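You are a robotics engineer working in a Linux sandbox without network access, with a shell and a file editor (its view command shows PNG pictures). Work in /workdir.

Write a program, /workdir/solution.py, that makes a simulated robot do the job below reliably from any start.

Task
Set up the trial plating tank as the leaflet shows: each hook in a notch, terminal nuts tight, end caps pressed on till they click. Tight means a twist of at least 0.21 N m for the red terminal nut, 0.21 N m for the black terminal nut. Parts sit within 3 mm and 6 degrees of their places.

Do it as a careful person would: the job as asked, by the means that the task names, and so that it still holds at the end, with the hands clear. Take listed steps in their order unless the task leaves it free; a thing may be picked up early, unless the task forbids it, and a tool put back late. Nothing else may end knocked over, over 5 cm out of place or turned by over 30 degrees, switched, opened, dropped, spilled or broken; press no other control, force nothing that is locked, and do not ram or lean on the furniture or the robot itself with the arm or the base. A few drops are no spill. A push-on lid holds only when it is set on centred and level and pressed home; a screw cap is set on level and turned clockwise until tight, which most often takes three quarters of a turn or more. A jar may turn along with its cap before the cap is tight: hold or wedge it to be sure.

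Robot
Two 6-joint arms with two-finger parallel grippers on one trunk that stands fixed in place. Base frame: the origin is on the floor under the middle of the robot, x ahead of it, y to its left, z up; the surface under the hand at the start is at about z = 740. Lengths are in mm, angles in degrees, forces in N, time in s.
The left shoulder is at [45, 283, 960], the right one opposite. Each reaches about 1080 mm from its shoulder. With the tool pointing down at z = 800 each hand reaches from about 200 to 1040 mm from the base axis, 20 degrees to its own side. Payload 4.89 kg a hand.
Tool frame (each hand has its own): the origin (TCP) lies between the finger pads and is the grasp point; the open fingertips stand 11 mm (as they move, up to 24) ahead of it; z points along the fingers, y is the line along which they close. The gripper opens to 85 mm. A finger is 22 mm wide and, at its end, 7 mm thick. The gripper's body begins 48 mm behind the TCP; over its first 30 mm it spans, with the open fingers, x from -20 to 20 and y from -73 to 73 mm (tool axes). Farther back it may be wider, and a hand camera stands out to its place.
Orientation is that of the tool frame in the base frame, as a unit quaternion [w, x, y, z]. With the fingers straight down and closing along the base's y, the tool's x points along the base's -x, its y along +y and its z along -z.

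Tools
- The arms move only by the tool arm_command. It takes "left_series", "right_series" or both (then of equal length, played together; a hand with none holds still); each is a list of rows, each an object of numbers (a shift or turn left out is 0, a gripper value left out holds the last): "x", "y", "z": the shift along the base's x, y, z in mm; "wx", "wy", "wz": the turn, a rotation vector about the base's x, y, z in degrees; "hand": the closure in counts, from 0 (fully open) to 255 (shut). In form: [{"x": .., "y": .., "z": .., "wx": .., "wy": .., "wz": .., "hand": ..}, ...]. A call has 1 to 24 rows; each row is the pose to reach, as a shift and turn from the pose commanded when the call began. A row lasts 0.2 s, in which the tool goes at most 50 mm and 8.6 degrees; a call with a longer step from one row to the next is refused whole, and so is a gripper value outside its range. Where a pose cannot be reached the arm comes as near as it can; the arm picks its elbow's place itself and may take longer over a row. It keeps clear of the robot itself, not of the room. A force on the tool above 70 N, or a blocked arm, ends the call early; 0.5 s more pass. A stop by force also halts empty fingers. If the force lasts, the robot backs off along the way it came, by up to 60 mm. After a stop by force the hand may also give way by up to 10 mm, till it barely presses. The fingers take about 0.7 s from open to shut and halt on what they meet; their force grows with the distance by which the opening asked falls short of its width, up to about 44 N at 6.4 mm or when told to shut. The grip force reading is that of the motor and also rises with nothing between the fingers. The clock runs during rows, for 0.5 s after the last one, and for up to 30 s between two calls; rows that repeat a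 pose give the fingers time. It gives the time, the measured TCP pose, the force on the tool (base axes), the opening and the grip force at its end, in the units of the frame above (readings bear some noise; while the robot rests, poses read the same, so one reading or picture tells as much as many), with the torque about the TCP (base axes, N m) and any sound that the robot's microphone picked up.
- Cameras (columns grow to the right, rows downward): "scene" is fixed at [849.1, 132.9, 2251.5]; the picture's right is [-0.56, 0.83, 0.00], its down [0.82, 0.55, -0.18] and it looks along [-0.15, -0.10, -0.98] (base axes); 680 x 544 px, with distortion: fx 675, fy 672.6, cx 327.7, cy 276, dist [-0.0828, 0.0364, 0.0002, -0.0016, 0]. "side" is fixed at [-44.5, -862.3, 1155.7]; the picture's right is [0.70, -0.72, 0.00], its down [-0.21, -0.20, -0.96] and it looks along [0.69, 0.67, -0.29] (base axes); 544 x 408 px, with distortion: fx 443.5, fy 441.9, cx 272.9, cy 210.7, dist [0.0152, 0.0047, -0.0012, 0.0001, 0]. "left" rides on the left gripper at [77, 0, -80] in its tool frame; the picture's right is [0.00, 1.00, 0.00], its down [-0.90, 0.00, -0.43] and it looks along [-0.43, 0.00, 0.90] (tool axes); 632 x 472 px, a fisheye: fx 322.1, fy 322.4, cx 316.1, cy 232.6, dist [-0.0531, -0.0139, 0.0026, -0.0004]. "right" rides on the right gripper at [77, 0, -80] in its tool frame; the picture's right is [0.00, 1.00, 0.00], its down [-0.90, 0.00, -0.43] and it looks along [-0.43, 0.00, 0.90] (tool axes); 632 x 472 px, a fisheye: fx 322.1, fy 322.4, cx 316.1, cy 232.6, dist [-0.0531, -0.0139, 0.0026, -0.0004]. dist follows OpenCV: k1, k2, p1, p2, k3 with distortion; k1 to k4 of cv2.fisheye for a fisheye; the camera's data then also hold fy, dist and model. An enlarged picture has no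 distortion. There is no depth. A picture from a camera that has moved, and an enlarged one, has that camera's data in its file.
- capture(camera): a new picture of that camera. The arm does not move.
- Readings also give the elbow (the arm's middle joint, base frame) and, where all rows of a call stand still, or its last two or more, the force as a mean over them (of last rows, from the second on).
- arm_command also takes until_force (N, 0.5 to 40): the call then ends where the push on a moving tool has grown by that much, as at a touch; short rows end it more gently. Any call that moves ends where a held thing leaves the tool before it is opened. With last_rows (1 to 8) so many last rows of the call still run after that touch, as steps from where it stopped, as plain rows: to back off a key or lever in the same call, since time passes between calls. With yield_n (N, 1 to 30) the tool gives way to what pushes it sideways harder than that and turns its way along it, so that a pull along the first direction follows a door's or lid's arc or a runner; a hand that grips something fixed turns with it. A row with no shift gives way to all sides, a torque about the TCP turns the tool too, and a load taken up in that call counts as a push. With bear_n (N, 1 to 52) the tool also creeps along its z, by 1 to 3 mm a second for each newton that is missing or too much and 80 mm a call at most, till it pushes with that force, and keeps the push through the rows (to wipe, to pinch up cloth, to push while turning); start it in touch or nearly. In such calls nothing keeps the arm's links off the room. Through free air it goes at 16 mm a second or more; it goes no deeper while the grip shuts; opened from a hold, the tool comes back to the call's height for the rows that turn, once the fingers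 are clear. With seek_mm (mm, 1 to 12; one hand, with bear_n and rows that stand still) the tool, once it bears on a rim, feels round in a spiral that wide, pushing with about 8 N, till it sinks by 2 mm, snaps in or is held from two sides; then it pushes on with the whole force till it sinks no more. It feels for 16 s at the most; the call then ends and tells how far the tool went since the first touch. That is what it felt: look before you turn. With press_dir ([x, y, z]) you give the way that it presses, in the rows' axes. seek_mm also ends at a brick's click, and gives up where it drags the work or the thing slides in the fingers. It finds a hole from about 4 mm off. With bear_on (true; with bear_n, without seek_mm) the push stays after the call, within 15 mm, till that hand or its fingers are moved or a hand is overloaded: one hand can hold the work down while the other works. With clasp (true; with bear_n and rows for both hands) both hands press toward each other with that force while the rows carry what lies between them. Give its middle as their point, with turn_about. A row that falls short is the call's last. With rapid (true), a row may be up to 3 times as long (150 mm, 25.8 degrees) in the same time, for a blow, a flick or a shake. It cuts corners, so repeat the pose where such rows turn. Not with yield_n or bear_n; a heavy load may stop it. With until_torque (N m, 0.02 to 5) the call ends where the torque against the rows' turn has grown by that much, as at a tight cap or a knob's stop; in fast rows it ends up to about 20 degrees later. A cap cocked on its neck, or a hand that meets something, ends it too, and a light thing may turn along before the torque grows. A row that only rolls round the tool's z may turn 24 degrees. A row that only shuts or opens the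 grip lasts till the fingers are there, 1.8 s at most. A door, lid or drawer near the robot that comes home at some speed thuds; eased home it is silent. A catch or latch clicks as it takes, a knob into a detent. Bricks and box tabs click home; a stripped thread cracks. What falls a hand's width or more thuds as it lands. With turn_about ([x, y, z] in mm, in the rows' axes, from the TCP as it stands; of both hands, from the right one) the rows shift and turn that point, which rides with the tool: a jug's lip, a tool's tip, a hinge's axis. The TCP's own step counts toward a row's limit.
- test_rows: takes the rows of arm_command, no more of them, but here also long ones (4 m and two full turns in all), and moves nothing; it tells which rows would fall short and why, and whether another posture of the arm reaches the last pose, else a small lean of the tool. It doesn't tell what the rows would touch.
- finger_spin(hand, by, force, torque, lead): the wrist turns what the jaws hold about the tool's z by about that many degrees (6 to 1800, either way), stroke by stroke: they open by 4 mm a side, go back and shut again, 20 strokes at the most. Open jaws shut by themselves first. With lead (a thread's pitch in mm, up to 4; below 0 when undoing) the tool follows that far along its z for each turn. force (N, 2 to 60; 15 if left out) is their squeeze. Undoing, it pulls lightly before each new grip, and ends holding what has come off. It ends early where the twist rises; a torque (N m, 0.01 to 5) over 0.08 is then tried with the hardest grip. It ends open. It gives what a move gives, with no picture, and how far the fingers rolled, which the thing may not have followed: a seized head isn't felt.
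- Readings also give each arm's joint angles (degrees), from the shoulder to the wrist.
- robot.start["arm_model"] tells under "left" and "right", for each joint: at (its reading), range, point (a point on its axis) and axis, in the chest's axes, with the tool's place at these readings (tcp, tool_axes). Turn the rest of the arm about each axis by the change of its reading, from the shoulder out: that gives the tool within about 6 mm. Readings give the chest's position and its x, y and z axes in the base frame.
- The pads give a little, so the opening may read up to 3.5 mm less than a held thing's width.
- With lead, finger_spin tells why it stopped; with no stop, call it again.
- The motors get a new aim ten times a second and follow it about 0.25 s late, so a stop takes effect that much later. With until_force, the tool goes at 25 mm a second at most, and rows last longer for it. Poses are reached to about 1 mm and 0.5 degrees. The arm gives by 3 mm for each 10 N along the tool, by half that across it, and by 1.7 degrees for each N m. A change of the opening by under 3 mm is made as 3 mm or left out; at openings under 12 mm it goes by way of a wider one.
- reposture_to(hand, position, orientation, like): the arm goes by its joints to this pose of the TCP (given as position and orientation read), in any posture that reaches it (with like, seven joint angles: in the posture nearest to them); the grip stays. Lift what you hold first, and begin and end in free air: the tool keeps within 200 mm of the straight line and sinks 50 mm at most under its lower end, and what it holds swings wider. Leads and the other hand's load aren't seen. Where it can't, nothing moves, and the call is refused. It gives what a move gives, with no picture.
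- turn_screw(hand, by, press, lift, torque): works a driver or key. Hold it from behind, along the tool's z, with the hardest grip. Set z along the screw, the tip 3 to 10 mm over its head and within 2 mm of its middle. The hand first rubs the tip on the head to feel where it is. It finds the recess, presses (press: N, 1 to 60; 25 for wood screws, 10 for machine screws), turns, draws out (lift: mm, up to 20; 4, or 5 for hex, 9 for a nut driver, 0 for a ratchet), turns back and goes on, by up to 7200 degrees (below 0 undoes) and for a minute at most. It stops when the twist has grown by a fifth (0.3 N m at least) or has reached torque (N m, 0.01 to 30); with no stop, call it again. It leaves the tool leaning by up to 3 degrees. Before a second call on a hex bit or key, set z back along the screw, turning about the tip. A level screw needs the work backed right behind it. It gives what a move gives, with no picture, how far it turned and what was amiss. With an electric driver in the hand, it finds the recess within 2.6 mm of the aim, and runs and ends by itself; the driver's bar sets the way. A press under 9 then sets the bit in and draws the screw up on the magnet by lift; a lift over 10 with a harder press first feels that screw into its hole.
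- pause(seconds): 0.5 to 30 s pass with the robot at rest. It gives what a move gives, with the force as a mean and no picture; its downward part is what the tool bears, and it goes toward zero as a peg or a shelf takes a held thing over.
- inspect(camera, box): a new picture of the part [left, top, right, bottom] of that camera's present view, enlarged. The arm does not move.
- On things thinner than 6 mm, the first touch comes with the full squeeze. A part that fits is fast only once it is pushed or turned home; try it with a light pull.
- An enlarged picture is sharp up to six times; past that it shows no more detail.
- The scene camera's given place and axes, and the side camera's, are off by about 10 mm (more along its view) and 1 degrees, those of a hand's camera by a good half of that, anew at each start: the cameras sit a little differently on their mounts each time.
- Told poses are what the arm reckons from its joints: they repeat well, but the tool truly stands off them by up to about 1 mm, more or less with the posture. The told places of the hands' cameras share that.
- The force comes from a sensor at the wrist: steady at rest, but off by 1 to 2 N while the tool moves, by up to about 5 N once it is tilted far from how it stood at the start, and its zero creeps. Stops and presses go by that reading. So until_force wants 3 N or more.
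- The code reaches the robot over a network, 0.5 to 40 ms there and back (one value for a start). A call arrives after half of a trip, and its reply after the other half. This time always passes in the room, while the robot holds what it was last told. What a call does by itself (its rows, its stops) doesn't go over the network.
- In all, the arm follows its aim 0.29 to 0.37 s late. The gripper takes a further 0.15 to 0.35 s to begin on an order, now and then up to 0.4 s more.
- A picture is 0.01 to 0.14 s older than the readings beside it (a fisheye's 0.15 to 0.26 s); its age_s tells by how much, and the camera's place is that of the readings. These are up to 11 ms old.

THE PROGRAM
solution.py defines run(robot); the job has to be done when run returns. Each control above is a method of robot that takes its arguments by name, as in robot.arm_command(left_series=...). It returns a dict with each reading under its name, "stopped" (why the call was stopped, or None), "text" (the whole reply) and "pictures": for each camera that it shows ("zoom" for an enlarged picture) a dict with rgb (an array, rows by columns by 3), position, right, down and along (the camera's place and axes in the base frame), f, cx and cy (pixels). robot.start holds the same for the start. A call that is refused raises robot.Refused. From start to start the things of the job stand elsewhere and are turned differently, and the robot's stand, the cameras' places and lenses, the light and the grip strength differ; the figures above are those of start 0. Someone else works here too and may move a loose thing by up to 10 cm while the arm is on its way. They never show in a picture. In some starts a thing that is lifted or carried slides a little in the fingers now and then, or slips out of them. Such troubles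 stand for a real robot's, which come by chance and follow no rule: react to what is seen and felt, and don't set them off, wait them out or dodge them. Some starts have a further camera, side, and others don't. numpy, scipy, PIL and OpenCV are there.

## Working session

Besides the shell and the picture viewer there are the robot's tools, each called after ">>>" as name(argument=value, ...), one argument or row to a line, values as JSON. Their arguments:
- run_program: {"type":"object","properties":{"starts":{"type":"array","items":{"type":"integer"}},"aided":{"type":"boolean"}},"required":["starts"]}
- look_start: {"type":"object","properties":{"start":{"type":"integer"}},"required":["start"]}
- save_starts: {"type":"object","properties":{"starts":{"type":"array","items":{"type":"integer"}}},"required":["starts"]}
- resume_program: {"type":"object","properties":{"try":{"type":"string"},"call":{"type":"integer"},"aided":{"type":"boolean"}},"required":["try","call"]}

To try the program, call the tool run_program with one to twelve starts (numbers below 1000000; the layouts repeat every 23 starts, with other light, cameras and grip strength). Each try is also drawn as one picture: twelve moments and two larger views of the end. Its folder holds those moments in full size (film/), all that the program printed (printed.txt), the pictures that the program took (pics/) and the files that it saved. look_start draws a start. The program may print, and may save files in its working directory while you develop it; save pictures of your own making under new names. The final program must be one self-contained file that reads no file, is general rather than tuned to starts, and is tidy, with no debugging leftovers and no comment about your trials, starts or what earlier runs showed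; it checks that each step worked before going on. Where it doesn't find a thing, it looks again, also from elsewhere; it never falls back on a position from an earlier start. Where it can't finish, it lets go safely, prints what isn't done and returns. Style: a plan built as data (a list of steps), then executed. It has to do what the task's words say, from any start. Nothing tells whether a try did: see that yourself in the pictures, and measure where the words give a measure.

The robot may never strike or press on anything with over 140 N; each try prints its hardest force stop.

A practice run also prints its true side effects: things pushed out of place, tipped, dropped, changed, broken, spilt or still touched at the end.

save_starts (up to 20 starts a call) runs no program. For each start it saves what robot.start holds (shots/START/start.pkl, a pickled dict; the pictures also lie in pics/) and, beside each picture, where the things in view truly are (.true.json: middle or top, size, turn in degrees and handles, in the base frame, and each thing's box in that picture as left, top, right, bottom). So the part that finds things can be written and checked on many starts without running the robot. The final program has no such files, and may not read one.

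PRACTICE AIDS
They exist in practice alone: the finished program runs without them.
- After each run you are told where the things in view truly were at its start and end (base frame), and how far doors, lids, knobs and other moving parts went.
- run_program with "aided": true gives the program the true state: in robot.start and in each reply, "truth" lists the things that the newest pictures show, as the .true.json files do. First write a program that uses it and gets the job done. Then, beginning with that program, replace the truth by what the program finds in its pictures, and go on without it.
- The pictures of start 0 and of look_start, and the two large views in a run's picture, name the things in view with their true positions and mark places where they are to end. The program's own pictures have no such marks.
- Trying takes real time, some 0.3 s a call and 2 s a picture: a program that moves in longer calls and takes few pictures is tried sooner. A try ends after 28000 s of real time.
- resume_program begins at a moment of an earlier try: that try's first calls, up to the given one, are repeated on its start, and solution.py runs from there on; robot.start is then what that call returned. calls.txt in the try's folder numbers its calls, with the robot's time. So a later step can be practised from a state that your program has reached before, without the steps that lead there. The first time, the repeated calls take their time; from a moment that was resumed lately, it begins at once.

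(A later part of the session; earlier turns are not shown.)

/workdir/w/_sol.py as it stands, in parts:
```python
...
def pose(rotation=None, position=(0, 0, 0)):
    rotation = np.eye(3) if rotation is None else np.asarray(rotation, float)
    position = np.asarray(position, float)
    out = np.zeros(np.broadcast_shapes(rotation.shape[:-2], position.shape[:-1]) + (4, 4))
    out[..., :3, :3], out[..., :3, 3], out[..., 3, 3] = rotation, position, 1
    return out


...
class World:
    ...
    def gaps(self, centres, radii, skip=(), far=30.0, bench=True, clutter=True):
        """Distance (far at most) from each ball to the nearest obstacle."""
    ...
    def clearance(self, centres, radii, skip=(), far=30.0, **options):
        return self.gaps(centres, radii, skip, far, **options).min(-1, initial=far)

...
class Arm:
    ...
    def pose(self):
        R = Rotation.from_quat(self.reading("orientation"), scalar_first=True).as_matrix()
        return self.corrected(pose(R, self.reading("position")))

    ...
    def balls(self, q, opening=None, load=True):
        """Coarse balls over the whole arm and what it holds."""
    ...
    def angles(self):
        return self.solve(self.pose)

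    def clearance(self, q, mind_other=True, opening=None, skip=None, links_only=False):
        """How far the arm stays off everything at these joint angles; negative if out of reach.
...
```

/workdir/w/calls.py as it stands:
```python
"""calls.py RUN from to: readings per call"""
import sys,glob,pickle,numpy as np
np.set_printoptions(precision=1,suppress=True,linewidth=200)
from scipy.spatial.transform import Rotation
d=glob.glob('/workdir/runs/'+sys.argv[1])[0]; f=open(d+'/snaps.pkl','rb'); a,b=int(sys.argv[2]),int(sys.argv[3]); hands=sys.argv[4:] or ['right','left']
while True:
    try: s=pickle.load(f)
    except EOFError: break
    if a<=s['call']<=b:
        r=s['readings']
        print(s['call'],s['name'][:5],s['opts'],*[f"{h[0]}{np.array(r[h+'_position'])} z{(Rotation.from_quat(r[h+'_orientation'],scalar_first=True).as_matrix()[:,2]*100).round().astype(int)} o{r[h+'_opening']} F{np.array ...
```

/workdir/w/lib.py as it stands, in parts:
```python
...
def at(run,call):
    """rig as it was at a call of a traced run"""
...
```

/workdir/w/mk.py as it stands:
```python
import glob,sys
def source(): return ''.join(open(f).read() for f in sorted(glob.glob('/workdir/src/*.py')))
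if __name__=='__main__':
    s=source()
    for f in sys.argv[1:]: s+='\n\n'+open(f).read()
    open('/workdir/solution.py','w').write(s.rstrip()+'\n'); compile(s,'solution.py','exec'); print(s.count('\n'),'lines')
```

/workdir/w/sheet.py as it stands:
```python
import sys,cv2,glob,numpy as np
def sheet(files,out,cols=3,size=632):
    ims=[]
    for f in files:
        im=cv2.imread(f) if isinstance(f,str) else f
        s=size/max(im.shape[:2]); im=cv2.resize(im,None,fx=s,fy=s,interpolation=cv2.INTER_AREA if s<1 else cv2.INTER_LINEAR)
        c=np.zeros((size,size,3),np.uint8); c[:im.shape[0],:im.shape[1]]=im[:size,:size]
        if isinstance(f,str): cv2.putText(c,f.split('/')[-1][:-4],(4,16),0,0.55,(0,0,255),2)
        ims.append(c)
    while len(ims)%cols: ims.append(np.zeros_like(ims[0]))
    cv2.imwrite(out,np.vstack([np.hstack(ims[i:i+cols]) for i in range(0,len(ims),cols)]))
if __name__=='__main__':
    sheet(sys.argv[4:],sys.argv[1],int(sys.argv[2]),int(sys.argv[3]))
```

```bash
cd /workdir; python3 w/tr.py '031_start112' 7 7 -v | cut -c1-420; python3 w/calls.py 031_start112 893 950 | cut -c1-260 | head -44; python3 w/tr.py '031_start112' 18 18 -v | cut -c1-300;  python3 w/calls.py 031_start112 2126 2140 left | cut -c1-200
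```

```text
031_start112 
#7@1711
 c877 > pick pick black nut r c0.8 w27 tip[0,0,7] rel0 tilt3 at[567,-386,739] | sight True 0.45 [-0.5,-0.1,0.0] n36 | unshifted True 0.44 26.80 n37
 c890 > seat seat black nut r c0.0 w27 tip[-1,0,7] rel0 tilt0 at[604,144,873] | align 0.60 [0.1,0.4] [[0.0,0.6]] | gauge 2 0.49 0.49 [0.7,-0.4,0.7,0.1,-0.4,-0.0] n38 | align 0.64 [0.5,0.4] [[0.0,0.0]] | shows_seated True 0.57 [-0.5,0.2,0.3,-0.1,0.5,179.7] n39 | lower 7.85 [0.8,-1.0,-3.8] | spin 150.00 | STOPPED finger_spin the jaws are shut,and hold nothing | spin 0.00 | STOPPED finger_spin the jaws are shut,and hold
 c909 > confirm <black nut [605,146,896] z[0.0,-0.0,1.0] s0.62>
 c926 > comb [604.81,145.83,753.9] 110 None n5 | STOPPED arm_command stopped in row 8 (left hand): the force on the tool passed its limit at 70 N (the readings are from after the stop); the commanded pose is now the measured one | = find [<black nut [607,262,753] z[0.43,0.9,0.02] s0.55>] | = confirm False
 c944 ! seat the nut did not get tight
 c944 > pick pick black nut r c9.9 w22 tip[0,-7,11] rel90 tilt1 at[603,253,753] | sight False 0.09 [0.0,0.0,0.0] n40
 c950 > confirm <black nut [607,262,753] z[0.43,0.9,0.02] s0.55>
 c965 > comb [607.4,262.46,753.9] 110 None n5 | = find [<black nut [605,274,753] z[-0.28,0.96,0.0] s0.62>] | = confirm False
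 c985 > pick pick black nut r c9.9 w22 tip[0,-7,11] rel90 tilt0 at[608,264,753] | sight True 0.54 [-0.2,0.1,0.2] n41 | unshifted True 0.51 21.60 n42
 c999 > hand_over pass black nut l c3.1 w27 tip[0,0,7] rel0 tilt45 at[401,-158,902] | gauge 2 0.52 0.55 [-0.3,-0.4,0.3,-0.0,-0.1,0.0] n43
 c1014 > seat seat black nut l c0.0 w27 tip[0,0,7] rel0 tilt0 at[604,144,873] | align 0.61 [0.4,0.3] [[0.5,0.4]] | gauge 2 0.48 0.48 [-0.0,-0.2,-0.3,0.3,0.0,-0.0] n44 | align 0.66 [0.4,0.3] [[0.0,-0.0]] | shows_seated True 0.53 [-0.7,0.2,-0.3,0.4,-0.1,179.7] n45 | lower 7.72 [-1.2,0.0,0.6] | spin 150.00 | spin 990.00 | spin 900.00 | STOPPED finger_spin the twist at the wrist rose to the torque asked for | spin 134.00
893 arm_c {} r[604.4 144.  937.1] z[   0    0 -100] o26.8 F[-0.4 -0.3  0.3] q[ 36  43   0  60 104  90 -10] l[ 399.5  559.9 1129.8] z[   0    0 -100] o23.6 F[-0.9 -0.4  0.3] q[-44 -21   0 109  88  90 -44]  
894 arm_c {} r[604.3 143.9 937.3] z[   0    0 -100] o26.8 F[-0.9 -0.2  0.5] q[ 36  43   0  60 104  90 -10] l[ 681.1  288.3 1052.7] z[-27 -71 -65] o23.6 F[-1.6  0.5 -4.3] q[-15  29   0  71  66  52  97]  
895 pause {'seconds': 0.5} r[604.3 144.1 937.3] z[   0    0 -100] o26.8 F[-1.  -0.4  0.6] q[ 36  43   0  60 104  90 -10] l[ 681.1  288.5 1052.6] z[-26 -71 -65] o23.6 F[-1.5  0.6 -4.4] q[-15  29   0  71  66  52  97]  
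898 arm_c {} r[605.3 144.2 937.4] z[   0    0 -100] o26.8 F[-0.6 -0.6  0.4] q[ 36  43   0  60 104  90 -10] l[ 681.2  288.4 1052.6] z[-26 -71 -65] o23.6 F[-1.4  0.7 -4. ] q[-15  29   0  71  66  52  97]  
899 arm_c {} r[605.2 145.3 937.3] z[   0    0 -100] o26.8 F[-0.8 -0.5  0. ] q[ 36  43   0  60 103  90 -10] l[ 681.2  288.4 1052.5] z[-26 -71 -65] o23.6 F[-1.4  0.8 -4.2] q[-15  29   0  71  66  52  97]  
900 arm_c {} r[605.3 143.9 936.7] z[   1    0 -100] o26.8 F[-0.8  0.1 -0.3] q[ 36  43   0  60 104  90 -10] l[ 681.2  288.4 1052.6] z[-26 -71 -65] o23.6 F[-1.2  0.7 -4.3] q[-15  29   0  71  66  52  97]  
901 arm_c {'until_force': 5} r[605.6 144.8 910.5] z[   0    0 -100] o26.4 F[ 0.8 -1.  -3.8] q[ 36  44   0  62 106  90 -10] l[ 681.3  288.3 1052.5] z[-26 -71 -65] o23.6 F[-1.5  0.9 -4.6] q[-15  29   0  71  66  52  97] stopped in row 14 (right hand): the force o
902 finge {'hand': 'right', 'by': 150, 'force': 20, 'torque': 0.3, 'lead': 1.25} r[605.6 148.1 915.6] z[   0    1 -100] o41.2 F[ 0.2 -0.3  0.4] q[ 36  44   0  61 106  90 140] l[ 681.2  288.4 1052.6] z[-26 -71 -65] o23.6 F[-1.2  0.6 -4.5] q[-15  29   0  71  66 
903 arm_c {} r[604.1 144.5 915.6] z[   0    1 -100] o41.2 F[-0.3 -0.1  0.9] q[ 36  44   0  62 106  90 140] l[ 681.2  288.4 1052.6] z[-26 -71 -65] o23.6 F[-1.5  0.7 -4.4] q[-15  29   0  71  66  52  97]  
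904 finge {'hand': 'right', 'by': 1050, 'force': 20, 'torque': 0.3, 'lead': 1.25} r[604.  144.6 915.6] z[   0    0 -100] o0.0 F[0.  0.  0.4] q[ 36  44   0  62 106  90 140] l[ 681.2  288.4 1052.6] z[-26 -71 -65] o23.6 F[-1.4  1.  -4.3] q[-15  29   0  71  66  52
905 finge {'hand': 'right', 'by': 1050, 'force': 20, 'torque': 0.3, 'lead': 1.25} r[604.1 144.6 915.7] z[   0    0 -100] o0.0 F[-0.2 -0.1  0.3] q[ 36  44   0  62 106  90 140] l[ 681.2  288.4 1052.6] z[-26 -71 -65] o23.6 F[-1.4  0.7 -4.1] q[-15  29   0  71  66 
906 finge {'hand': 'right', 'by': 1050, 'force': 20, 'torque': 0.3, 'lead': 1.25} r[604.  144.6 915.6] z[   0    0 -100] o0.0 F[-0.3  0.1  0.1] q[ 36  44   0  62 106  90 140] l[ 681.2  288.4 1052.6] z[-26 -71 -65] o23.6 F[-1.2  0.6 -4.3] q[-15  29   0  71  66 
907 finge {'hand': 'right', 'by': 1050, 'force': 20, 'torque': 0.3, 'lead': 1.25} r[604.  144.6 915.6] z[   0    0 -100] o0.0 F[-0.3  0.   0.1] q[ 36  44   0  62 106  90 140] l[ 681.2  288.4 1052.6] z[-26 -71 -65] o23.6 F[-1.2  0.4 -4.2] q[-15  29   0  71  66 
908 arm_c {} r[604.  144.6 915.6] z[   0    0 -100] o41.5 F[-0.1  0.1  0.4] q[ 36  44   0  62 106  90 140] l[ 681.2  288.4 1052.6] z[-26 -71 -65] o23.6 F[-1.2  0.5 -4.4] q[-15  29   0  71  66  52  97]  
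909 arm_c {'until_force': 12} r[603.8 144.6 985.2] z[   0    0 -100] o41.5 F[-0.2  0.2  0.6] q[ 36  42   0  55  97  90 140] l[ 681.2  288.4 1052.6] z[-26 -71 -65] o23.6 F[-1.3  0.6 -4.3] q[-15  29   0  71  66  52  97]  
910 arm_c {} r[603.8 144.6 985.4] z[   0    0 -100] o41.5 F[ 0.1 -0.1  0. ] q[ 36  42   0  55  97  90 140] l[ 399.6  560.2 1129.8] z[   0    0 -100] o23.6 F[-0.4 -1.1 -0.5] q[-44 -21   0 108  88  90 -44]  
911 arm_c {} r[ 623.7   97.8 1021.9] z[-12  30 -95] o41.5 F[ 0.3  0.4 -0.1] q[ 26  35   0  64 100  71 123] l[ 399.9  560.  1129.6] z[   0    0 -100] o23.6 F[-0.6 -0.2 -0.1] q[-44 -21   0 108  88  90 -44]  
912 pause {'seconds': 0.5} r[ 623.9   97.7 1021.8] z[-12  30 -95] o41.5 F[0.2 0.3 0.2] q[ 26  35   0  64 100  71 123] l[ 399.6  560.3 1129.6] z[   0    0 -100] o23.6 F[-0.4 -0.5 -0.3] q[-44 -21   0 108  88  90 -44]  
914 arm_c {} r[535.1 182.8 963.9] z[ 53 -39 -75] o41.5 F[-3.5 -1.4 -0.8] q[ 54  44   0  64 108 131 -20] l[ 399.6  560.2 1129.6] z[   0    0 -100] o23.6 F[-0.7 -0.6 -0.3] q[-44 -21   0 108  88  90 -44]  
915 arm_c {} r[514.2 204.8 975.6] z[ 66 -41 -63] o41.5 F[-3.3 -0.9 -0.9] q[ 58  45   0  65 110 141 -45] l[ 399.6  560.3 1129.6] z[   0    0 -100] o23.6 F[-0.7 -0.2 -0.3] q[-44 -21   0 108  88  90 -44]  
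916 pause {'seconds': 0.5} r[514.1 204.9 976. ] z[ 66 -41 -63] o41.5 F[-2.8 -1.  -1. ] q[ 58  45   0  65 110 141 -45] l[ 399.6  560.2 1129.6] z[   0    0 -100] o23.6 F[-0.7 -0.1 -0.3] q[-44 -21   0 108  88  90 -44]  
918 arm_c {} r[ 551.9  210.9 1002.9] z[ 35 -53 -77] o41.5 F[-3.1 -0.3 -0.4] q[  53   59    0   26   70  127 -148] l[ 399.6  560.3 1129.6] z[   0    0 -100] o23.6 F[-0.6 -0.2 -0.3] q[-44 -21   0 108  88  90 -44]  
919 pause {'seconds': 0.5} r[ 551.9  210.7 1002.8] z[ 35 -53 -77] o41.5 F[-3.2 -0.2 -0.5] q[  53   59    0   26   70  127 -148] l[ 399.7  560.2 1129.6] z[   0    0 -100] o23.6 F[-0.6 -0.2 -0.7] q[-44 -21   0 108  88  90 -44]  
921 arm_c {} r[ 631.1  109.2 1023.5] z[-24  29 -93] o41.5 F[1.1 0.1 0.6] q[  26   41    0   53   88   68 -109] l[ 399.7  560.2 1129.6] z[   0    0 -100] o23.6 F[-0.3 -0.9 -0.3] q[-44 -21   0 108  88  90 -44]  
922 pause {'seconds': 0.5} r[ 631.1  109.3 1023.3] z[-24  29 -93] o41.5 F[1.  0.  0.5] q[  26   41    0   53   88   68 -110] l[ 399.6  560.3 1129.6] z[   0    0 -100] o23.6 F[-0.4 -0.2 -0.6] q[-44 -21   0 108  88  90 -44]  
924 arm_c {} r[ 558.9  114.6 1020. ] z[ 33  29 -90] o41.5 F[-0.9 -0.7  0.1] q[ 36  23   0  91 139  88 -48] l[ 399.6  560.2 1129.6] z[   0    0 -100] o23.6 F[-0.4 -0.8 -0.3] q[-44 -21   0 108  88  90 -44]  
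925 pause {'seconds': 0.5} r[ 558.8  114.6 1019.9] z[ 32  28 -90] o41.5 F[-0.6 -0.8 -0.1] q[ 36  23   0  91 139  88 -48] l[ 399.6  560.2 1129.6] z[   0    0 -100] o23.6 F[-0.3 -0.6 -0.6] q[-44 -21   0 108  88  90 -44]  
927 arm_c {} r[ 400.1 -559.7 1130.5] z[   0    0 -100] o41.5 F[0.1 0.1 0.1] q[-44 -21   0 108  88  90 -44] l[ 399.8  560.  1129.7] z[   0    0 -100] o23.6 F[-0.5 -0.4 -0.6] q[-44 -21   0 108  88  90 -44]  
928 arm_c {} r[ 400.2 -559.5 1130.5] z[   0    0 -100] o41.5 F[-0.1 -0.6  0. ] q[-44 -20   0 108  88  90 -44] l[614.2 241.4 867.3] z[-10 -66 -74] o23.6 F[-1.4  0.6 -4.2] q[-12  25   0 108 115  51 -71]  
929 pause {'seconds': 0.5} r[ 400.3 -559.3 1130.4] z[   0    0 -100] o41.5 F[-0.3 -0.6  0.4] q[-44 -20   0 108  88  90 -44] l[613.9 241.4 867.6] z[-10 -66 -74] o23.6 F[-1.7  0.5 -3.9] q[-12  25   0 108 115  51 -71]  
931 arm_c {} r[ 400.3 -559.4 1130.4] z[   0    0 -100] o41.5 F[ 0.3 -0.2  0.6] q[-44 -20   0 108  88  90 -44] l[658.6 221.5 870. ] z[-40 -48 -78] o23.6 F[-2.1  0.6 -3.2] q[  -4   37    0   82   90   64 -146]  
932 pause {'seconds': 0.5} r[ 400.2 -559.5 1130.5] z[   0    0 -100] o41.5 F[ 0.1 -0.5  0.4] q[-44 -20   0 108  88  90 -44] l[658.5 221.7 870.3] z[-40 -48 -78] o23.6 F[-2.1  0.8 -3.6] q[  -4   37    0   82   90   63 -146]  
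934 arm_c {} r[ 400.2 -559.5 1130.4] z[   0    0 -100] o41.5 F[-1.1 -0.5  1. ] q[-44 -20   0 108  88  90 -44] l[543.7 234.5 856.5] z[ 41 -63 -65] o23.6 F[-0.7 -0.4 -2.7] q[-16  21   0 142 182  44  12]  
935 pause {'seconds': 0.5} r[ 400.2 -559.4 1130.4] z[   0    0 -100] o41.5 F[-0.8 -0.5  1.1] q[-44 -20   0 108  88  90 -44] l[543.7 234.8 856.4] z[ 42 -63 -65] o23.6 F[-0.9 -0.6 -3. ] q[-16  21   0 142 182  44  12]  
937 arm_c {} r[ 400.2 -559.5 1130.4] z[   0    0 -100] o41.5 F[-1.1  0.2  0.5] q[-44 -20   0 108  88  90 -44] l[430.7  67.8 908. ] z[ 62  37 -69] o23.6 F[ 0.4 -1.9  2. ] q[ 48  18   0 123 153 135  12]  
938 pause {'seconds': 0.5} r[ 400.2 -559.4 1130.5] z[   0    0 -100] o41.5 F[-1.   0.4  0. ] q[-44 -20   0 108  88  90 -44] l[430.8  67.9 907.7] z[ 62  37 -69] o23.6 F[ 0.4 -1.7  1.9] q[ 48  18   0 123 153 135  12]  
940 arm_c {} r[ 400.2 -559.5 1130.5] z[   0    0 -100] o41.5 F[-0.2 -0.7  0.7] q[-44 -21   0 108  88  90 -44] l[ 661.7  305.4 1033.6] z[ 12 -37 -92] o23.6 F[-0.4 -0.1 -2.4] q[-11  12   0  97 112  67  57]  
941 arm_c {} r[ 400.  -559.6 1130.5] z[   0    0 -100] o41.5 F[-0.4 -0.2  0. ] q[-44 -21   0 108  88  90 -44] l[674.  227.  857.1] z[-44 -53 -73] o23.6 F[-1.3  0.6 -3.1] q[ -6  42   0  77  85  61 106]  
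942 pause {'seconds': 0.5} r[ 400.1 -559.5 1130.5] z[   0    0 -100] o41.5 F[-0.1  0.  -0.3] q[-44 -20   0 108  88  90 -44] l[674.2 227.4 857.1] z[-44 -53 -73] o23.6 F[-1.8  0.8 -3.3] q[ -6  42   0  77  85  61 106]  
944 arm_c {} r[ 400.2 -559.5 1130.5] z[   0    0 -100] o41.5 F[-0.3 -0.1  0.5] q[-44 -20   0 108  88  90 -44] l[622.7 240.4 756.6] z[-55 -18 -81] o26.4 F[-3.2  0.1  3.2] q[  0  46   0  82  94  80 120] stopped in row 8 (left hand): the force on the tool passed 
945 arm_c {} r[ 399.9 -559.8 1130.5] z[   0    0 -100] o41.5 F[-0.3 -0.2 -0.3] q[-44 -21   0 108  88  90 -44] l[ 401.   560.3 1130.2] z[   0    0 -100] o28.3 F[-0.3 -0.1 -0.5] q[-44 -20   0 108  88  90 -44]  
946 arm_c {} r[ 399.8 -559.9 1130.5] z[   0    0 -100] o36.4 F[-0.2 -0.6  0.1] q[-44 -21   0 108  88  90 -44] l[ 401.   560.3 1130.3] z[   0    0 -100] o28.3 F[-0.6 -0.5 -0.9] q[-44 -20   0 108  88  90 -44]  
947 arm_c {} r[ 733.5  -73.4 1036.2] z[   1    1 -100] o36.4 F[-0.3 -0.1  0.6] q[17 36  0 57 94 90 35] l[ 401.   560.3 1130.3] z[   0    0 -100] o28.3 F[-0.8 -0.3 -0.2] q[-44 -20   0 108  88  90 -44]  
948 arm_c {} r[606.8 262.4 840.8] z[   1    2 -100] o36.4 F[-0.5 -0.8  0.6] q[ 42  62   0  40 103  90  68] l[ 401.   560.3 1130.3] z[   0    0 -100] o28.3 F[-0.4 -0.3 -0.3] q[-44 -20   0 108  88  90 -44]  
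031_start112 
#18@4225
 c2123 > pick pick anode l c5.0 w38 tip[0,7,-90] rel60 tilt17 at[385,447,755] | sight True 0.71 [0.2,-0.4,-0.2] n114 | STOPPED arm_command stopped in row 1 (left hand): the force on the tool passed its limit at 70 N (the readings are from after the stop); the commanded pose is now the measured one |
 c2142 > hand_over pass anode r c3.0 w23 tip[0,0,-10] rel0 tilt55 at[429,-24,936] | gauge 2 0.57 0.57 [-0.3,0.2,-0.0,0.8,-0.5,0.5] n117
 c2158 > seat seat anode r c0.0 w23 tip[0,0,-10] rel0 tilt0 at[657,-20,873] | align 0.60 [-0.3,-0.6] [[-0.3,-0.1]] | gauge 2 0.49 0.49 [-0.1,-0.4,0.4,0.1,0.0,-0.0] n118 | align 0.54 [-0.3,-0.4] [[-0.2,0.0]] | gauge 2 0.41 0.41 [0.1,0.3,-0.1,-0.1,0.3,-0.0] n119 | lower 0.10 [-0.4,-1.3,1.0] | align 0.
2126 arm_c {} l[335.7 485.1 830. ] z[-23  18 -96] o52.0 F[-0.3 -0.7  1. ] q[-27  -5   0 147 135 106 -64]  
2127 pause {'seconds': 0.5} l[336.1 485.1 830.3] z[-23  18 -96] o52.0 F[-0.2 -0.6  1.3] q[-27  -5   0 147 135 106 -64]  
2129 arm_c {} l[336.3 485.3 829.3] z[-24  18 -95] o52.0 F[-0.7 -0.3  0.9] q[-27  -4   0 146 134 106 -64]  
2130 arm_c {} l[334.9 485.  829.5] z[-23  17 -96] o52.0 F[-0.6 -0.3  0.8] q[-28  -5   0 147 134 105 -64]  
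2131 arm_c {} l[336.2 485.2 829.5] z[-24  18 -95] o52.0 F[-0.7 -0.8  0.8] q[-27  -4   0 146 134 106 -64]  
2132 arm_c {'until_force': 8} l[318.  497.3 763.1] z[-25  17 -95] o52.0 F[-0.7 -0.5  1.1] q[-31   9   0 153 155 106 -67]  
2133 arm_c {'until_force': 4} l[319.6 497.3 762.9] z[-23  18 -95] o52.4 F[-1.7  0.4  3.3] q[-31  10   0 153 156 106 -68]  
2134 arm_c {} l[319.8 496.7 765.3] z[-24  17 -96] o37.9 F[ 0.  -0.4 -1.4] q[-31   9   0 153 155 106 -68] stopped in row 1 (left hand): the force on the tool passed i 
2135 arm_c {'until_force': 12} l[320.  497.7 834.9] z[-23  18 -96] o37.9 F[-0.1  0.1 -1.2] q[-31  -8   0 149 134 106 -68]  
2136 pause {'seconds': 0.5} l[320.  497.7 834.8] z[-23  18 -96] o37.9 F[-0.1 -0.4 -1.3] q[-31  -8   0 149 134 106 -68]  
2138 arm_c {} l[320.  497.6 834.8] z[-23  18 -96] o37.9 F[ 0.   0.  -1.7] q[-31  -8   0 149 134 106 -68]  
2139 arm_c {} l[319.8 497.8 834.8] z[-23  18 -96] o37.9 F[-0.7  0.2 -1.3] q[-31  -8   0 149 134 106 -68]  
2140 pause {'seconds': 0.5} l[319.9 497.7 834.8] z[-23  18 -96] o37.9 F[-0.8 -0.1 -1.6] q[-31  -8   0 149 134 106 -68]  
```

```bash
cd /workdir; sed -n 1,17p src/40_arm.py; sed -n 49,376p src/40_arm.py
```

```text
# ---------------------------------------------------------------------------------------------
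# An arm: its build, its moves and its camera
# ---------------------------------------------------------------------------------------------

UPPER_ARM, FOREARM, WRIST_OFFSET, WRIST_LINK, TOOL_LENGTH = 425.0, 392.0, 133.3, 100.0, 242.0
DOWN = np.diag([-1.0, 1.0, -1.0])
MOUNT = pose(frame((-0.4305, 0, 0.9026), EY), (77, 0, -80))
WIDE_OPEN, STAND_OFF, LOW_CARRY, LINKS = 85.0, 70.0, 70.0, 14
COUNTS = ((0, 18.4, 45.2, 85.2), (255, 200, 120, 0))
BODY_BALLS = np.array(
    [(0, 0, z, 39) for z in range(-115, -300, -25)] + [(0, 0, -TOOL_LENGTH, 50)]
    + [(x, y, -62, 14) for x in (-3, 3) for y in (-12, 0, 12)] + [(0, y, -84, 24) for y in (-22, 0, 22)]
    + [(-41, y, z, 16) for y in (-7, 7) for z in (-92, -108)] + [(82, 0, -98, 22), (62, 0, -104, 15), (45, 0, -108, 15)],
    float)


@cache
        self.held, self.grip, self.width, self.firm, self.snagged, self.claims = None, None, 0.0, False, False, []
        self.home = pose(DOWN, (400, -560 * self.side, 1130))

    @property
    def other(self):
        return next(arm for arm in self.rig.arms if arm is not self)

    def reading(self, key):
        return np.array(self.rig.readings[f"{self.name}_{key}"], float)

    @property
    def opening(self):
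        return float(self.reading("opening"))

    @property
    def holds(self):
        """Is there anything between the shut fingers?"""
        self.rig.rest()
        return self.opening > min(self.width / 3, 2)

    @property
    def hand(self):
        return Thing("fingers", finger_shape(round(self.opening)), self.pose)

    @property
    def load(self):
        """The held part, at the pose that it has now."""
        return Thing(self.held.kind, self.held.shape, self.pose @ self.grip)

    @property
    def pose(self):
        R = Rotation.from_quat(self.reading("orientation"), scalar_first=True).as_matrix()
        return self.corrected(pose(R, self.reading("position")))

    def corrected(self, told):
        """Where the tool stands when the arm reckons it at this pose, given the errors of the joints' zeros."""
        return self.frames(self.solve(told) + self.zeros)[0]

    # --- kinematics, elbow up

    def solve(self, T):
        z = T[..., :3, 2]
        wrist = T[..., :3, 3] - TOOL_LENGTH * z - self.base
        swing = np.degrees(np.arctan2(wrist[..., 1], wrist[..., 0])
                           - self.side * np.arcsin(np.minimum(WRIST_OFFSET / norm(wrist[..., :2]), 1)))
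        out, across = bearing(swing), bearing(swing + 90)
        link = unit(cross(z, across))
        r, h = ((wrist - WRIST_LINK * link) * out).sum(-1), wrist[..., 2] - WRIST_LINK * link[..., 2]
        elbow = np.arccos(np.clip((r * r + h * h - UPPER_ARM ** 2 - FOREARM ** 2) / (2 * UPPER_ARM * FOREARM), -1, 1))
        lift = np.arctan2(r, h) - np.arctan2(FOREARM * np.sin(elbow), UPPER_ARM + FOREARM * np.cos(elbow))
        pitch = np.degrees(lift + elbow - np.arctan2((link * out).sum(-1), link[..., 2])) + 90
        roll = np.degrees(np.arctan2((link * T[..., :3, 1]).sum(-1), -(link * T[..., :3, 0]).sum(-1)))
        return np.stack([self.side * swing, np.degrees(lift), np.degrees(elbow), (pitch + 76) % 360 - 76,
                         angle_between(z, self.side * across), self.side * roll], -1)

    def joints(self, T):
        """Joint angles for tool poses; NaN where they are out of reach."""
        q = self.solve(T)
        return np.where(((q > self.limits[0]) & (q < self.limits[1])).all(-1, keepdims=True), q, np.nan)

    def reaches(self, T):
        return np.isfinite(self.joints(T)[..., 0])

    def frames(self, q):
        """Tool poses for joint angles, and balls (centres, radii) that fill the arm's links."""
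        out, inward = bearing(self.side * q[..., 0]), self.side * bearing(self.side * q[..., 0] + 90)

        def leaning(degrees):
            return out * np.sin(np.radians(degrees))[..., None] + EZ * np.cos(np.radians(degrees))[..., None]

        elbow = self.base + UPPER_ARM * leaning(q[..., 1])
        knuckle = elbow + FOREARM * leaning(q[..., 1] + q[..., 2])
        pitch = q[..., 1] + q[..., 2] - q[..., 3] + 90
        link, joint = leaning(pitch), knuckle + WRIST_OFFSET * inward
        lean, roll = np.radians(q[..., 4:5]), np.radians(self.side * q[..., 5:])
        z = inward * np.cos(lean) + leaning(pitch + 90) * np.sin(lean)
        x = -link * np.cos(roll) - cross(z, link) * np.sin(roll)
        balls = [(elbow + (knuckle - elbow) * s, 72 - 16 * s) for s in np.linspace(0, 1, 8)]
        balls += [(elbow + 138 * inward, 70), (knuckle - 25 * inward, 54), (knuckle + 60 * inward, 46), (joint, 50),
                  (joint - 30 * link, 46), (joint + 50 * link, 44)]
        centres, radii = zip(*balls)
        return pose(frame(z, x), joint + WRIST_LINK * link + TOOL_LENGTH * z), np.stack(centres, -2), np.array(radii)

    def balls(self, q, opening=None, load=True):
        """Coarse balls over the whole arm and what it holds."""
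        T, links, radii = self.frames(q)
        local = gripper_balls(round(self.opening) if opening is None else opening)
        if self.held and load:
            skin = apply(self.grip, self.held.shape.sparse_skin)
            local = np.vstack([local, np.c_[skin, np.full(len(skin), 3.0)]])
        return np.concatenate([links, apply(T, local[:, :3])], -2), np.r_[radii, local[:, 3]]

    @property
    def angles(self):
        return self.solve(self.pose)

    def clearance(self, q, mind_other=True, opening=None, skip=None, links_only=False):
        """How far the arm stays off everything at these joint angles; negative if out of reach.
        With things to skip, what it holds is left out too."""
        result, valid = np.full(len(q), -99.0), np.isfinite(q[:, 0])
        if valid.any():
            centres, radii = self.frames(q[valid])[1:] if links_only else self.balls(q[valid], opening, skip is None)
            gap = np.minimum(self.rig.world.clearance(centres, radii, skip or ()), (centres[:, 9:, 0] - radii[9:] - 90).min(1))
            if mind_other:
                gap = np.minimum(gap, self.off_other(centres, radii))
            result[valid] = gap
        return result

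    def off_other(self, centres, radii):
        """How far sets of balls stay off the other arm."""
        others, sizes = self.other.balls(self.other.solve(np.array([self.other.pose, *self.other.claims])))
        apart = np.min([(cdist(centres.reshape(-1, 3), one) - sizes).min(1) for one in others], 0)
        return (apart.reshape(len(centres), -1) - radii).min(1)

    # --- moves

    def command(self, rows, **options):
        reply = self.rig.call("arm_command", **{f"{self.name}_series": rows}, **options)
        return reply["stopped"]

    def follow(self, poses, **options):
        """Go through the poses, a row each. Tells why the arm stopped early, if it did."""
        for first in range(0, len(poses), 24):
            here = self.pose
            rows = [dict(zip(("x", "y", "z", "wx", "wy", "wz"),
                             np.r_[T[:3, 3] - here[:3, 3], rotvec(T[:3, :3] @ here[:3, :3].T)].tolist()))
                    for T in poses[first:first + 24]]
            stopped = self.command(rows, **options)
            if stopped:
                return stopped
        return None

    def miss(self, T):
        return differ(T, self.pose)

    def glide(self, poses, **options):
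        stopped = self.follow(poses, **options)
        if stopped or max(self.miss(poses[-1])) > 6:
            raise Setback(f"the {self.name} arm did not get there ({stopped})")

    def line(self, T, step=30.0):
        self.glide(between(self.pose, T, step, 7))

    def feel(self, poses, force):
        """Go slowly through the poses until the tool meets something. Gives what is left of the way."""
        stopped = self.follow(poses, until_force=force)
        if stopped and "was asked" not in stopped:
            raise Setback(f"the {self.name} arm was {stopped}")
        return self.miss(poses[-1])[0]

    def creep(self, T, force, step=5.0):
        return self.feel(between(self.pose, T, step, 2), force)

    def relax(self):
        """Give way till the tool no longer pushes."""
        self.command([{}] * 6, yield_n=3)

    def back_off(self):
        self.creep(self.pose @ shift(z=-STAND_OFF), 12)

    def settle(self, T, within=0.3):
        """Take out what is left of the way to T."""
        for _ in range(3):
            distance, angle = self.miss(T)
            if distance < within and angle < within / 2:
                return
            self.line(T)

    def sweep(self, a, b, step=15.0):
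        """Joint angles from a to b, so close that no part of the tool goes much over step at a time."""
        q = np.linspace(a, b, 12)
        T = self.frames(q)[0]
        turns = norm(rotvec(T[1:, :3, :3] @ np.swapaxes(T[:-1, :3, :3], 1, 2)))
        count = np.maximum(norm(np.diff(T[:, :3, 3], axis=0)), 5.5 * turns).max() * 11 / step
        return np.linspace(a, b, int(count) + 2)[1:]

    def round_tank(self, T):
        """The tool, turned as at T, at places that put the held part round the tank and over its
        height. For a small part there are low places too, also beside T."""
        if not self.held:
            return []
        world, part = self.rig.world, Thing(self.held.kind, self.held.shape, T @ self.grip)
        places = apply(world.tank.pose, [(x, y, 0) for x in (-190, 0, 190) for y in (-180, -20, 140) if x or y != -20])
        places[:, 2] = part.middle[2] + max(0, world.top + POST_TOP + 45 - part.skin[:, 2].min())
        if part.kind in SMALL:
            beside = part.middle + np.vstack([radius * bearing(np.arange(radius, radius + 360, 60)) for radius in (60, 110)])
            places = np.vstack([places, beside, np.vstack([places, beside]) * (1, 1, 0) + (world.top + LOW_CARRY) * EZ])
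        return moved(T, places - part.middle)

    def roadmap(self, goal, ends, margin):
        """Free joint angles, the two ends first, and the cost of going from each to each. A held
        part had better stay over the open bench, and a small one, which would bounce, low over it."""
        random, spots = self.rig.random, [pose(DOWN, (x, y * self.side, 1130)) for x in (400, 550) for y in (-500, -250, 0)]
        for T in (self.pose, goal):
            spots += [moved(T, (-back, 0, up)) for up in (0, 40, 100, 200) for back in (0, 100) if up or back]
            spots += [moved(T, (-200, 0, 300)), T @ shift(z=-50), T @ shift(z=-130), *self.round_tank(T)]
            spots += list(moved(T, random.normal((0, 0, 30), 35, (30 * (margin < 6), 3))))
        nodes = np.vstack([self.joints(np.array(spots)), ends.mean(0) + random.normal(0, 30, (40, 6)),
                           *(end + random.normal(0, 12, (10, 6)) for end in ends)])
        nodes = nodes[((nodes > self.limits[0]) & (nodes < self.limits[1])).all(1)]
        nodes = np.vstack([ends, nodes[self.clearance(nodes) > margin]])
        cost = cdist(*[nodes * (1, 1, 1, 0.6, 0.6, 0.4)] * 2) + 3
        if self.held:
            places = self.frames(np.linspace(nodes[:, None], nodes, 8))[0][..., :3, :] @ self.grip @ [*self.held.shape.middle, 1]
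            fall = np.maximum(places[..., 2] - self.rig.world.top, LOW_CARRY) * (self.held.kind in SMALL)
            cost *= 1 + (5 * self.rig.world.perilous(places) + (fall / 110) ** 2).mean(0)
        return nodes, cost

    def route(self, goal):
        """Joint angles to pass on a free way to the goal: the shortest path through a lazily tested roadmap."""
        ends = np.array([self.angles, self.joints(goal)])
        if not np.isfinite(ends).all():
            raise Setback(f"the {self.name} arm cannot reach that")
        for margin in np.minimum((20, 8, 5, 3), self.clearance(ends).min()) - 1.5:
            (nodes, cost), free = self.roadmap(goal, ends, margin), set()
            for _ in range(200):
                length, before = dijkstra(cost, indices=0, return_predecessors=True)
                if not np.isfinite(length[1]):
                    break
                path = [1]
                while path[0]:
                    path.insert(0, before[path[0]])
                for a, b in zip(path, path[1:]):
                    if (a, b) not in free and self.clearance(self.sweep(nodes[a], nodes[b])).min() < margin:
                        cost[a, b] = cost[b, a] = np.inf
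                        break
                    free.add((a, b))
                else:
                    return nodes[path]
        raise Setback(f"no free way for the {self.name} arm")

    def travel(self, goal):
        """Go to a pose round whatever is in the way; the other arm makes room if its hand is empty."""
        if not self.other.held and self.crowds(goal):
            self.other.park()
        self.go_by(self.route(goal))

    def go_by(self, path):
        """Follow a path of joint angles. A bar may swing in the fingers, so the arm feels its way with one."""
        legs = [self.sweep(a, b, 32 if self.held else 42) for a, b in zip(path, path[1:])]
        poses = self.frames(np.vstack([np.vstack([leg, leg[-1:]]) for leg in legs])[:-1])[0]
        if not (self.held and self.held.kind in BARS):
            return self.glide(poses)
        poses = np.concatenate([self.pose[None], poses])
        try:
            self.glide(poses[1:], until_force=8)
        except Setback:
            reached, self.snagged = norm(poses[:, :3, 3] - self.pose[:3, 3]).argmin(), True
            self.follow(between(self.pose, poses[max(reached - 1, 0)]))
            raise

    def crowds(self, goal):
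        return self.reaches(goal) and self.off_other(*self.balls(self.sweep(self.angles, self.joints(goal), 60))).min() < 120

    @property
    def parked(self):
        return max(self.miss(self.home)) < 10

    def park(self):
        """Get out of the way, if there is a free way to do so."""
        if not self.parked:
            with suppress(Setback):
                self.go_by(self.route(self.home))

    def spread(self, opening):
        self.command([{"hand": float(np.round(np.interp(opening, *COUNTS)))}])

    def reopen(self, opening):
        """Bring the empty fingers to an opening, elsewhere if they might catch on anything here."""
        widths = np.linspace(self.opening, opening, 5)
        if np.ptp(widths) > 3 and min(self.clearance(self.angles[None], True, round(width))[0] for width in widths) < 5:
            self.park()
        self.spread(opening)

    # --- pictures

    def picture(self, points=None, margin=10.0, window=(150, 130, 482, 136)):
        """An enlarged picture round the points, or else of a wide window that leaves the fingers out."""
        if points is not None:
            p = apply(inverse(self.pose @ self.mount), points)
            off_axis = np.arctan2(norm(p[:, :2]), p[:, 2])[:, None]
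            bent = off_axis * np.polyval([*self.lens["dist"][::-1], 1], off_axis ** 2)
            pixels = unit(p[:, :2]) * bent * self.lens["f"] + (self.lens["cx"], self.lens["cy"])
            middle, half = (pixels.max(0) + pixels.min(0)) / 2, np.maximum(np.ptp(pixels, axis=0) / 2 + margin, 50)
            half = np.minimum(half, 190)
            middle = np.clip(middle, half, np.array([631, 471]) - half)
            window = [*(middle - half), *(middle + half)]
        self.rig.rest()
        picture = self.rig.robot.inspect(camera=self.name, box=[int(v) for v in window])["pictures"]["zoom"]
        axes = frame(picture["along"], picture["right"])
        view = View(picture, self.name, pose(axes @ MOUNT[:3, :3].T, self.reading("position")), self.cast)
        view.blinds = [self.hand, self.other.hand]
        self.place(view)
        return view

    def place(self, view):
        view.blinds[0].pose = self.corrected(view.told)
        view.pose = view.blinds[0].pose @ self.mount

    def aimed(self, eyes, targets, headings, above=8.0):
        """Tool poses with the camera at the eyes and the targets that far above its axis; the
        tops of the pictures lie away from the headings."""
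        down = bearing(headings) + 0.5 * EZ
        along = unit(targets - eyes)
        camera = pose(frame(along, cross(down, along)), eyes) @ turn(EX, -above)
        return camera @ inverse(self.mount)


class Rig:
    def __init__(self, robot):
        self.robot, self.readings, self.rested, self.heard = robot, robot.start, True, ""
        self.world, self.random = World(), np.random.default_rng(0)
        self.arms = [Arm(self, name) for name in HANDS]

    def call(self, name, **arguments):
        try:
            self.readings = getattr(self.robot, name)(**arguments)
        except self.robot.Refused as refusal:
            raise Setback(f"{name} was refused: {refusal}") from None
        self.rested, self.heard = name == "pause", self.heard + str(self.readings.get("heard") or "")
        return self.readings

    def rest(self):
        """Let the arms come to a standstill, so that a picture and its readings agree."""
        if not self.rested:
            self.call("pause", seconds=0.5)
```

```bash
cd /workdir; grep -n "^944\|^ *944" runs/031_start112/calls.txt | cut -c1-1800; sed -n 1,12p w/calls.py | cut -c1-200
```

```text
944:944 1848.0 s arm_command
"""calls.py RUN from to: readings per call"""
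import sys,glob,pickle,numpy as np
np.set_printoptions(precision=1,suppress=True,linewidth=200)
from scipy.spatial.transform import Rotation
d=glob.glob('/workdir/runs/'+sys.argv[1])[0]; f=open(d+'/snaps.pkl','rb'); a,b=int(sys.argv[2]),int(sys.argv[3]); hands=sys.argv[4:] or ['right','left']
while True:
    try: s=pickle.load(f)
    except EOFError: break
    if a<=s['call']<=b:
        r=s['readings']
        print(s['call'],s['name'][:5],s['opts'],*[f"{h[0]}{np.array(r[h+'_position'])} z{(Rotation.from_quat(r[h+'_orientation'],scalar_first=True).as_matrix()[:,2]*100).round().astype(int)} o{r[h+'_o
```

```bash
cd /workdir/w; export OMP_NUM_THREADS=1 OPENBLAS_NUM_THREADS=1; grep -n "snaps" -B3 -A14 trace.py | cut -c1-220 | head -50; cat > q29.py <<'E'
from lib import *
for c in (929,932,935,938,940,942,944):
    rig=at('031_start112',c); a=rig.arms[1]; C,r=a.balls(a.angles[None]); W=rig.world
    g=W.gaps(C,r)[0]; k=g.argmin()
    print(c,a.pose[:3,3].round(),a.clearance(a.angles[None]),k,C[0,k].round(),r[k],W.gaps(C,r,clutter=False).min().round(1),a.angles.round(), np.array(rig.readings['left_joint angles']).round())
E
python3 q29.py; sed -n 936,947p ../runs/031_start112/calls.txt
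```

```text
105-    if name=='finger_spin': trace('spin',r['fingers rolled'])
106-    return r
107-Rig.call=_rcall3
108:_SNAP=open('snaps.pkl','wb'); _SIG=[None]
109-def _td(t): return dict(kind=t.kind,pose=t.pose,score=t.score,seat=PLAN.index(t.seat) if t.seat else None,failed=list(t.failed),rests=t.rests,home=t.home)
110-_rcall4=Rig.call
111-def _rcall5(self,name,**k):
112-    r=_rcall4(self,name,**k)
113-    s=dict(call=_CALLS[0],name=name,opts={a:b for a,b in k.items() if 'series' not in a},readings={a:b for a,b in r.items() if a not in('pictures','text','truth')},arms=[(a.held and _td(a.held),a.grip,a.width,a.firm)
114-    sig=[(id(t),t.pose.tobytes(),id(t.seat),len(t.failed)) for t in self.world.things]
115-    if sig!=_SIG[0]: _SIG[0]=sig; s['things']=[_td(t) for t in self.world.things]
116-    _pickle.dump(s,_SNAP); _SNAP.flush(); return r
117-Rig.call=_rcall5
118-_cr=Arm.creep
119-def _creep(self,T,force,step=5.0):
120-    r=_cr(self,T,force,step)
121-    if self.rig.readings['stopped']: trace('touch',force,r)
122-    return r
929 [614. 241. 868.] [30.] 0 [ 238.  456. 1344.] 72.0 30.0 [-12.  25. 108. 116.  51. -71.] [-12.  25.   0. 108. 115.  51. -71.]
932 [659. 222. 870.] [24.76] 14 [661. 199. 860.] 9.0 24.8 [  -4.   37.   82.   90.   63. -146.] [  -4.   37.    0.   82.   90.   63. -146.]
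935 [544. 235. 857.] [30.] 0 [ 208.  461. 1356.] 72.0 30.0 [-15.  21. 142. 183.  44.  12.] [-16.  21.   0. 142. 182.  44.  12.]
938 [431.  68. 908.] [30.] 0 [ 151.  320. 1363.] 72.0 30.0 [ 48.  19. 123. 153. 135.  12.] [ 48.  18.   0. 123. 153. 135.  12.]
940 [ 662.  305. 1034.] [30.] 0 [ 144.  436. 1376.] 72.0 30.0 [-11.  12.  97. 112.  67.  57.] [-11.  12.   0.  97. 112.  67.  57.]
942 [674. 227. 857.] [30.] 0 [ 342.  447. 1277.] 72.0 30.0 [ -5.  42.  77.  85.  61. 106.] [ -6.  42.   0.  77.  85.  61. 106.]
944 [623. 240. 757.] [-17.62] 26 [628. 242. 731.] 9.0 -17.6 [  0.  46.  82.  94.  79. 120.] [  0.  46.   0.  82.  94.  80. 120.]
936 1830.1 s inspect
937 1834.5 s arm_command
938 1835.5 s pause
939 1835.5 s inspect
940 1841.5 s arm_command
941 1844.6 s arm_command
942 1845.6 s pause
943 1845.6 s inspect
944 1848.0 s arm_command
945 1865.8 s arm_command
946 1866.8 s arm_command
947 1873.2 s arm_command
```

```bash
cd /workdir && ls && wc -l src/* && cat w/mk.py && cat w/ed.py && cat w/lint.py
```

```text
cache
cache2
pics
runs
shots
solution.py
src
src_ctx10
src_ctx11
src_ctx12
src_ctx4
src_ctx6
src_ctx7
src_ctx8
src_ctx9
start0
w
   129 src/00_head.py
   149 src/10_shape.py
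    83 src/15_models.py
   172 src/20_fit.py
   114 src/30_world.py
   376 src/40_arm.py
   158 src/50_lines.py
   355 src/55_detect.py
   316 src/60_scout.py
   470 src/70_grips.py
   133 src/75_room.py
   131 src/78_inspect.py
   414 src/80_work.py
    47 src/90_job.py
  3047 total
import glob,sys
def source(): return ''.join(open(f).read() for f in sorted(glob.glob('/workdir/src/*.py')))
if __name__=='__main__':
    s=source()
    for f in sys.argv[1:]: s+='\n\n'+open(f).read()
    open('/workdir/solution.py','w').write(s.rstrip()+'\n'); compile(s,'solution.py','exec'); print(s.count('\n'),'lines')
def sub(f,a,b,n=1):
    f='/workdir/src/'+f+'.py'; s=open(f).read(); assert s.count(a)==n,(f,s.count(a),a); open(f,'w').write(s.replace(a,b))
import ast,re,collections,sys
src=open('/workdir/solution.py').read(); tree=ast.parse(src); words=collections.Counter(re.findall(r'[A-Za-z_]\w*',src))
used=collections.Counter()
for n in ast.walk(tree):
    if isinstance(n,ast.Name) and isinstance(n.ctx,ast.Load): used[n.id]+=1
    if isinstance(n,ast.Attribute) and isinstance(n.ctx,ast.Load): used[n.attr]+=1
defs=set()
for n in ast.walk(tree):
    if isinstance(n,(ast.FunctionDef,ast.ClassDef)): defs.add(n.name)
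    if isinstance(n,ast.Attribute) and isinstance(n.ctx,ast.Store): defs.add(n.attr)
    if isinstance(n,ast.alias): defs.add((n.asname or n.name))
for n in tree.body:
    if isinstance(n,ast.Assign):
        defs|={x.id for t in n.targets for x in ast.walk(t) if isinstance(x,ast.Name)}
print('unused',[d for d in sorted(defs) if not used[d] and not d.startswith('__') and d!='run'])
top={n.name for n in tree.body if isinstance(n,(ast.FunctionDef,ast.ClassDef))}
for f in ast.walk(tree):
    if isinstance(f,ast.FunctionDef):
        st={x.id for x in ast.walk(f) if isinstance(x,ast.Name) and isinstance(x.ctx,ast.Store)}|{a.arg for a in f.args.args}
        ld={x.id for x in ast.walk(f) if isinstance(x,ast.Name) and isinstance(x.ctx,ast.Load)}
        if st-ld-{'_','self'}: print(f.name,'unused',st-ld-{'_','self'})
        if st&top: print(f.name,'shadows',st&top)
```

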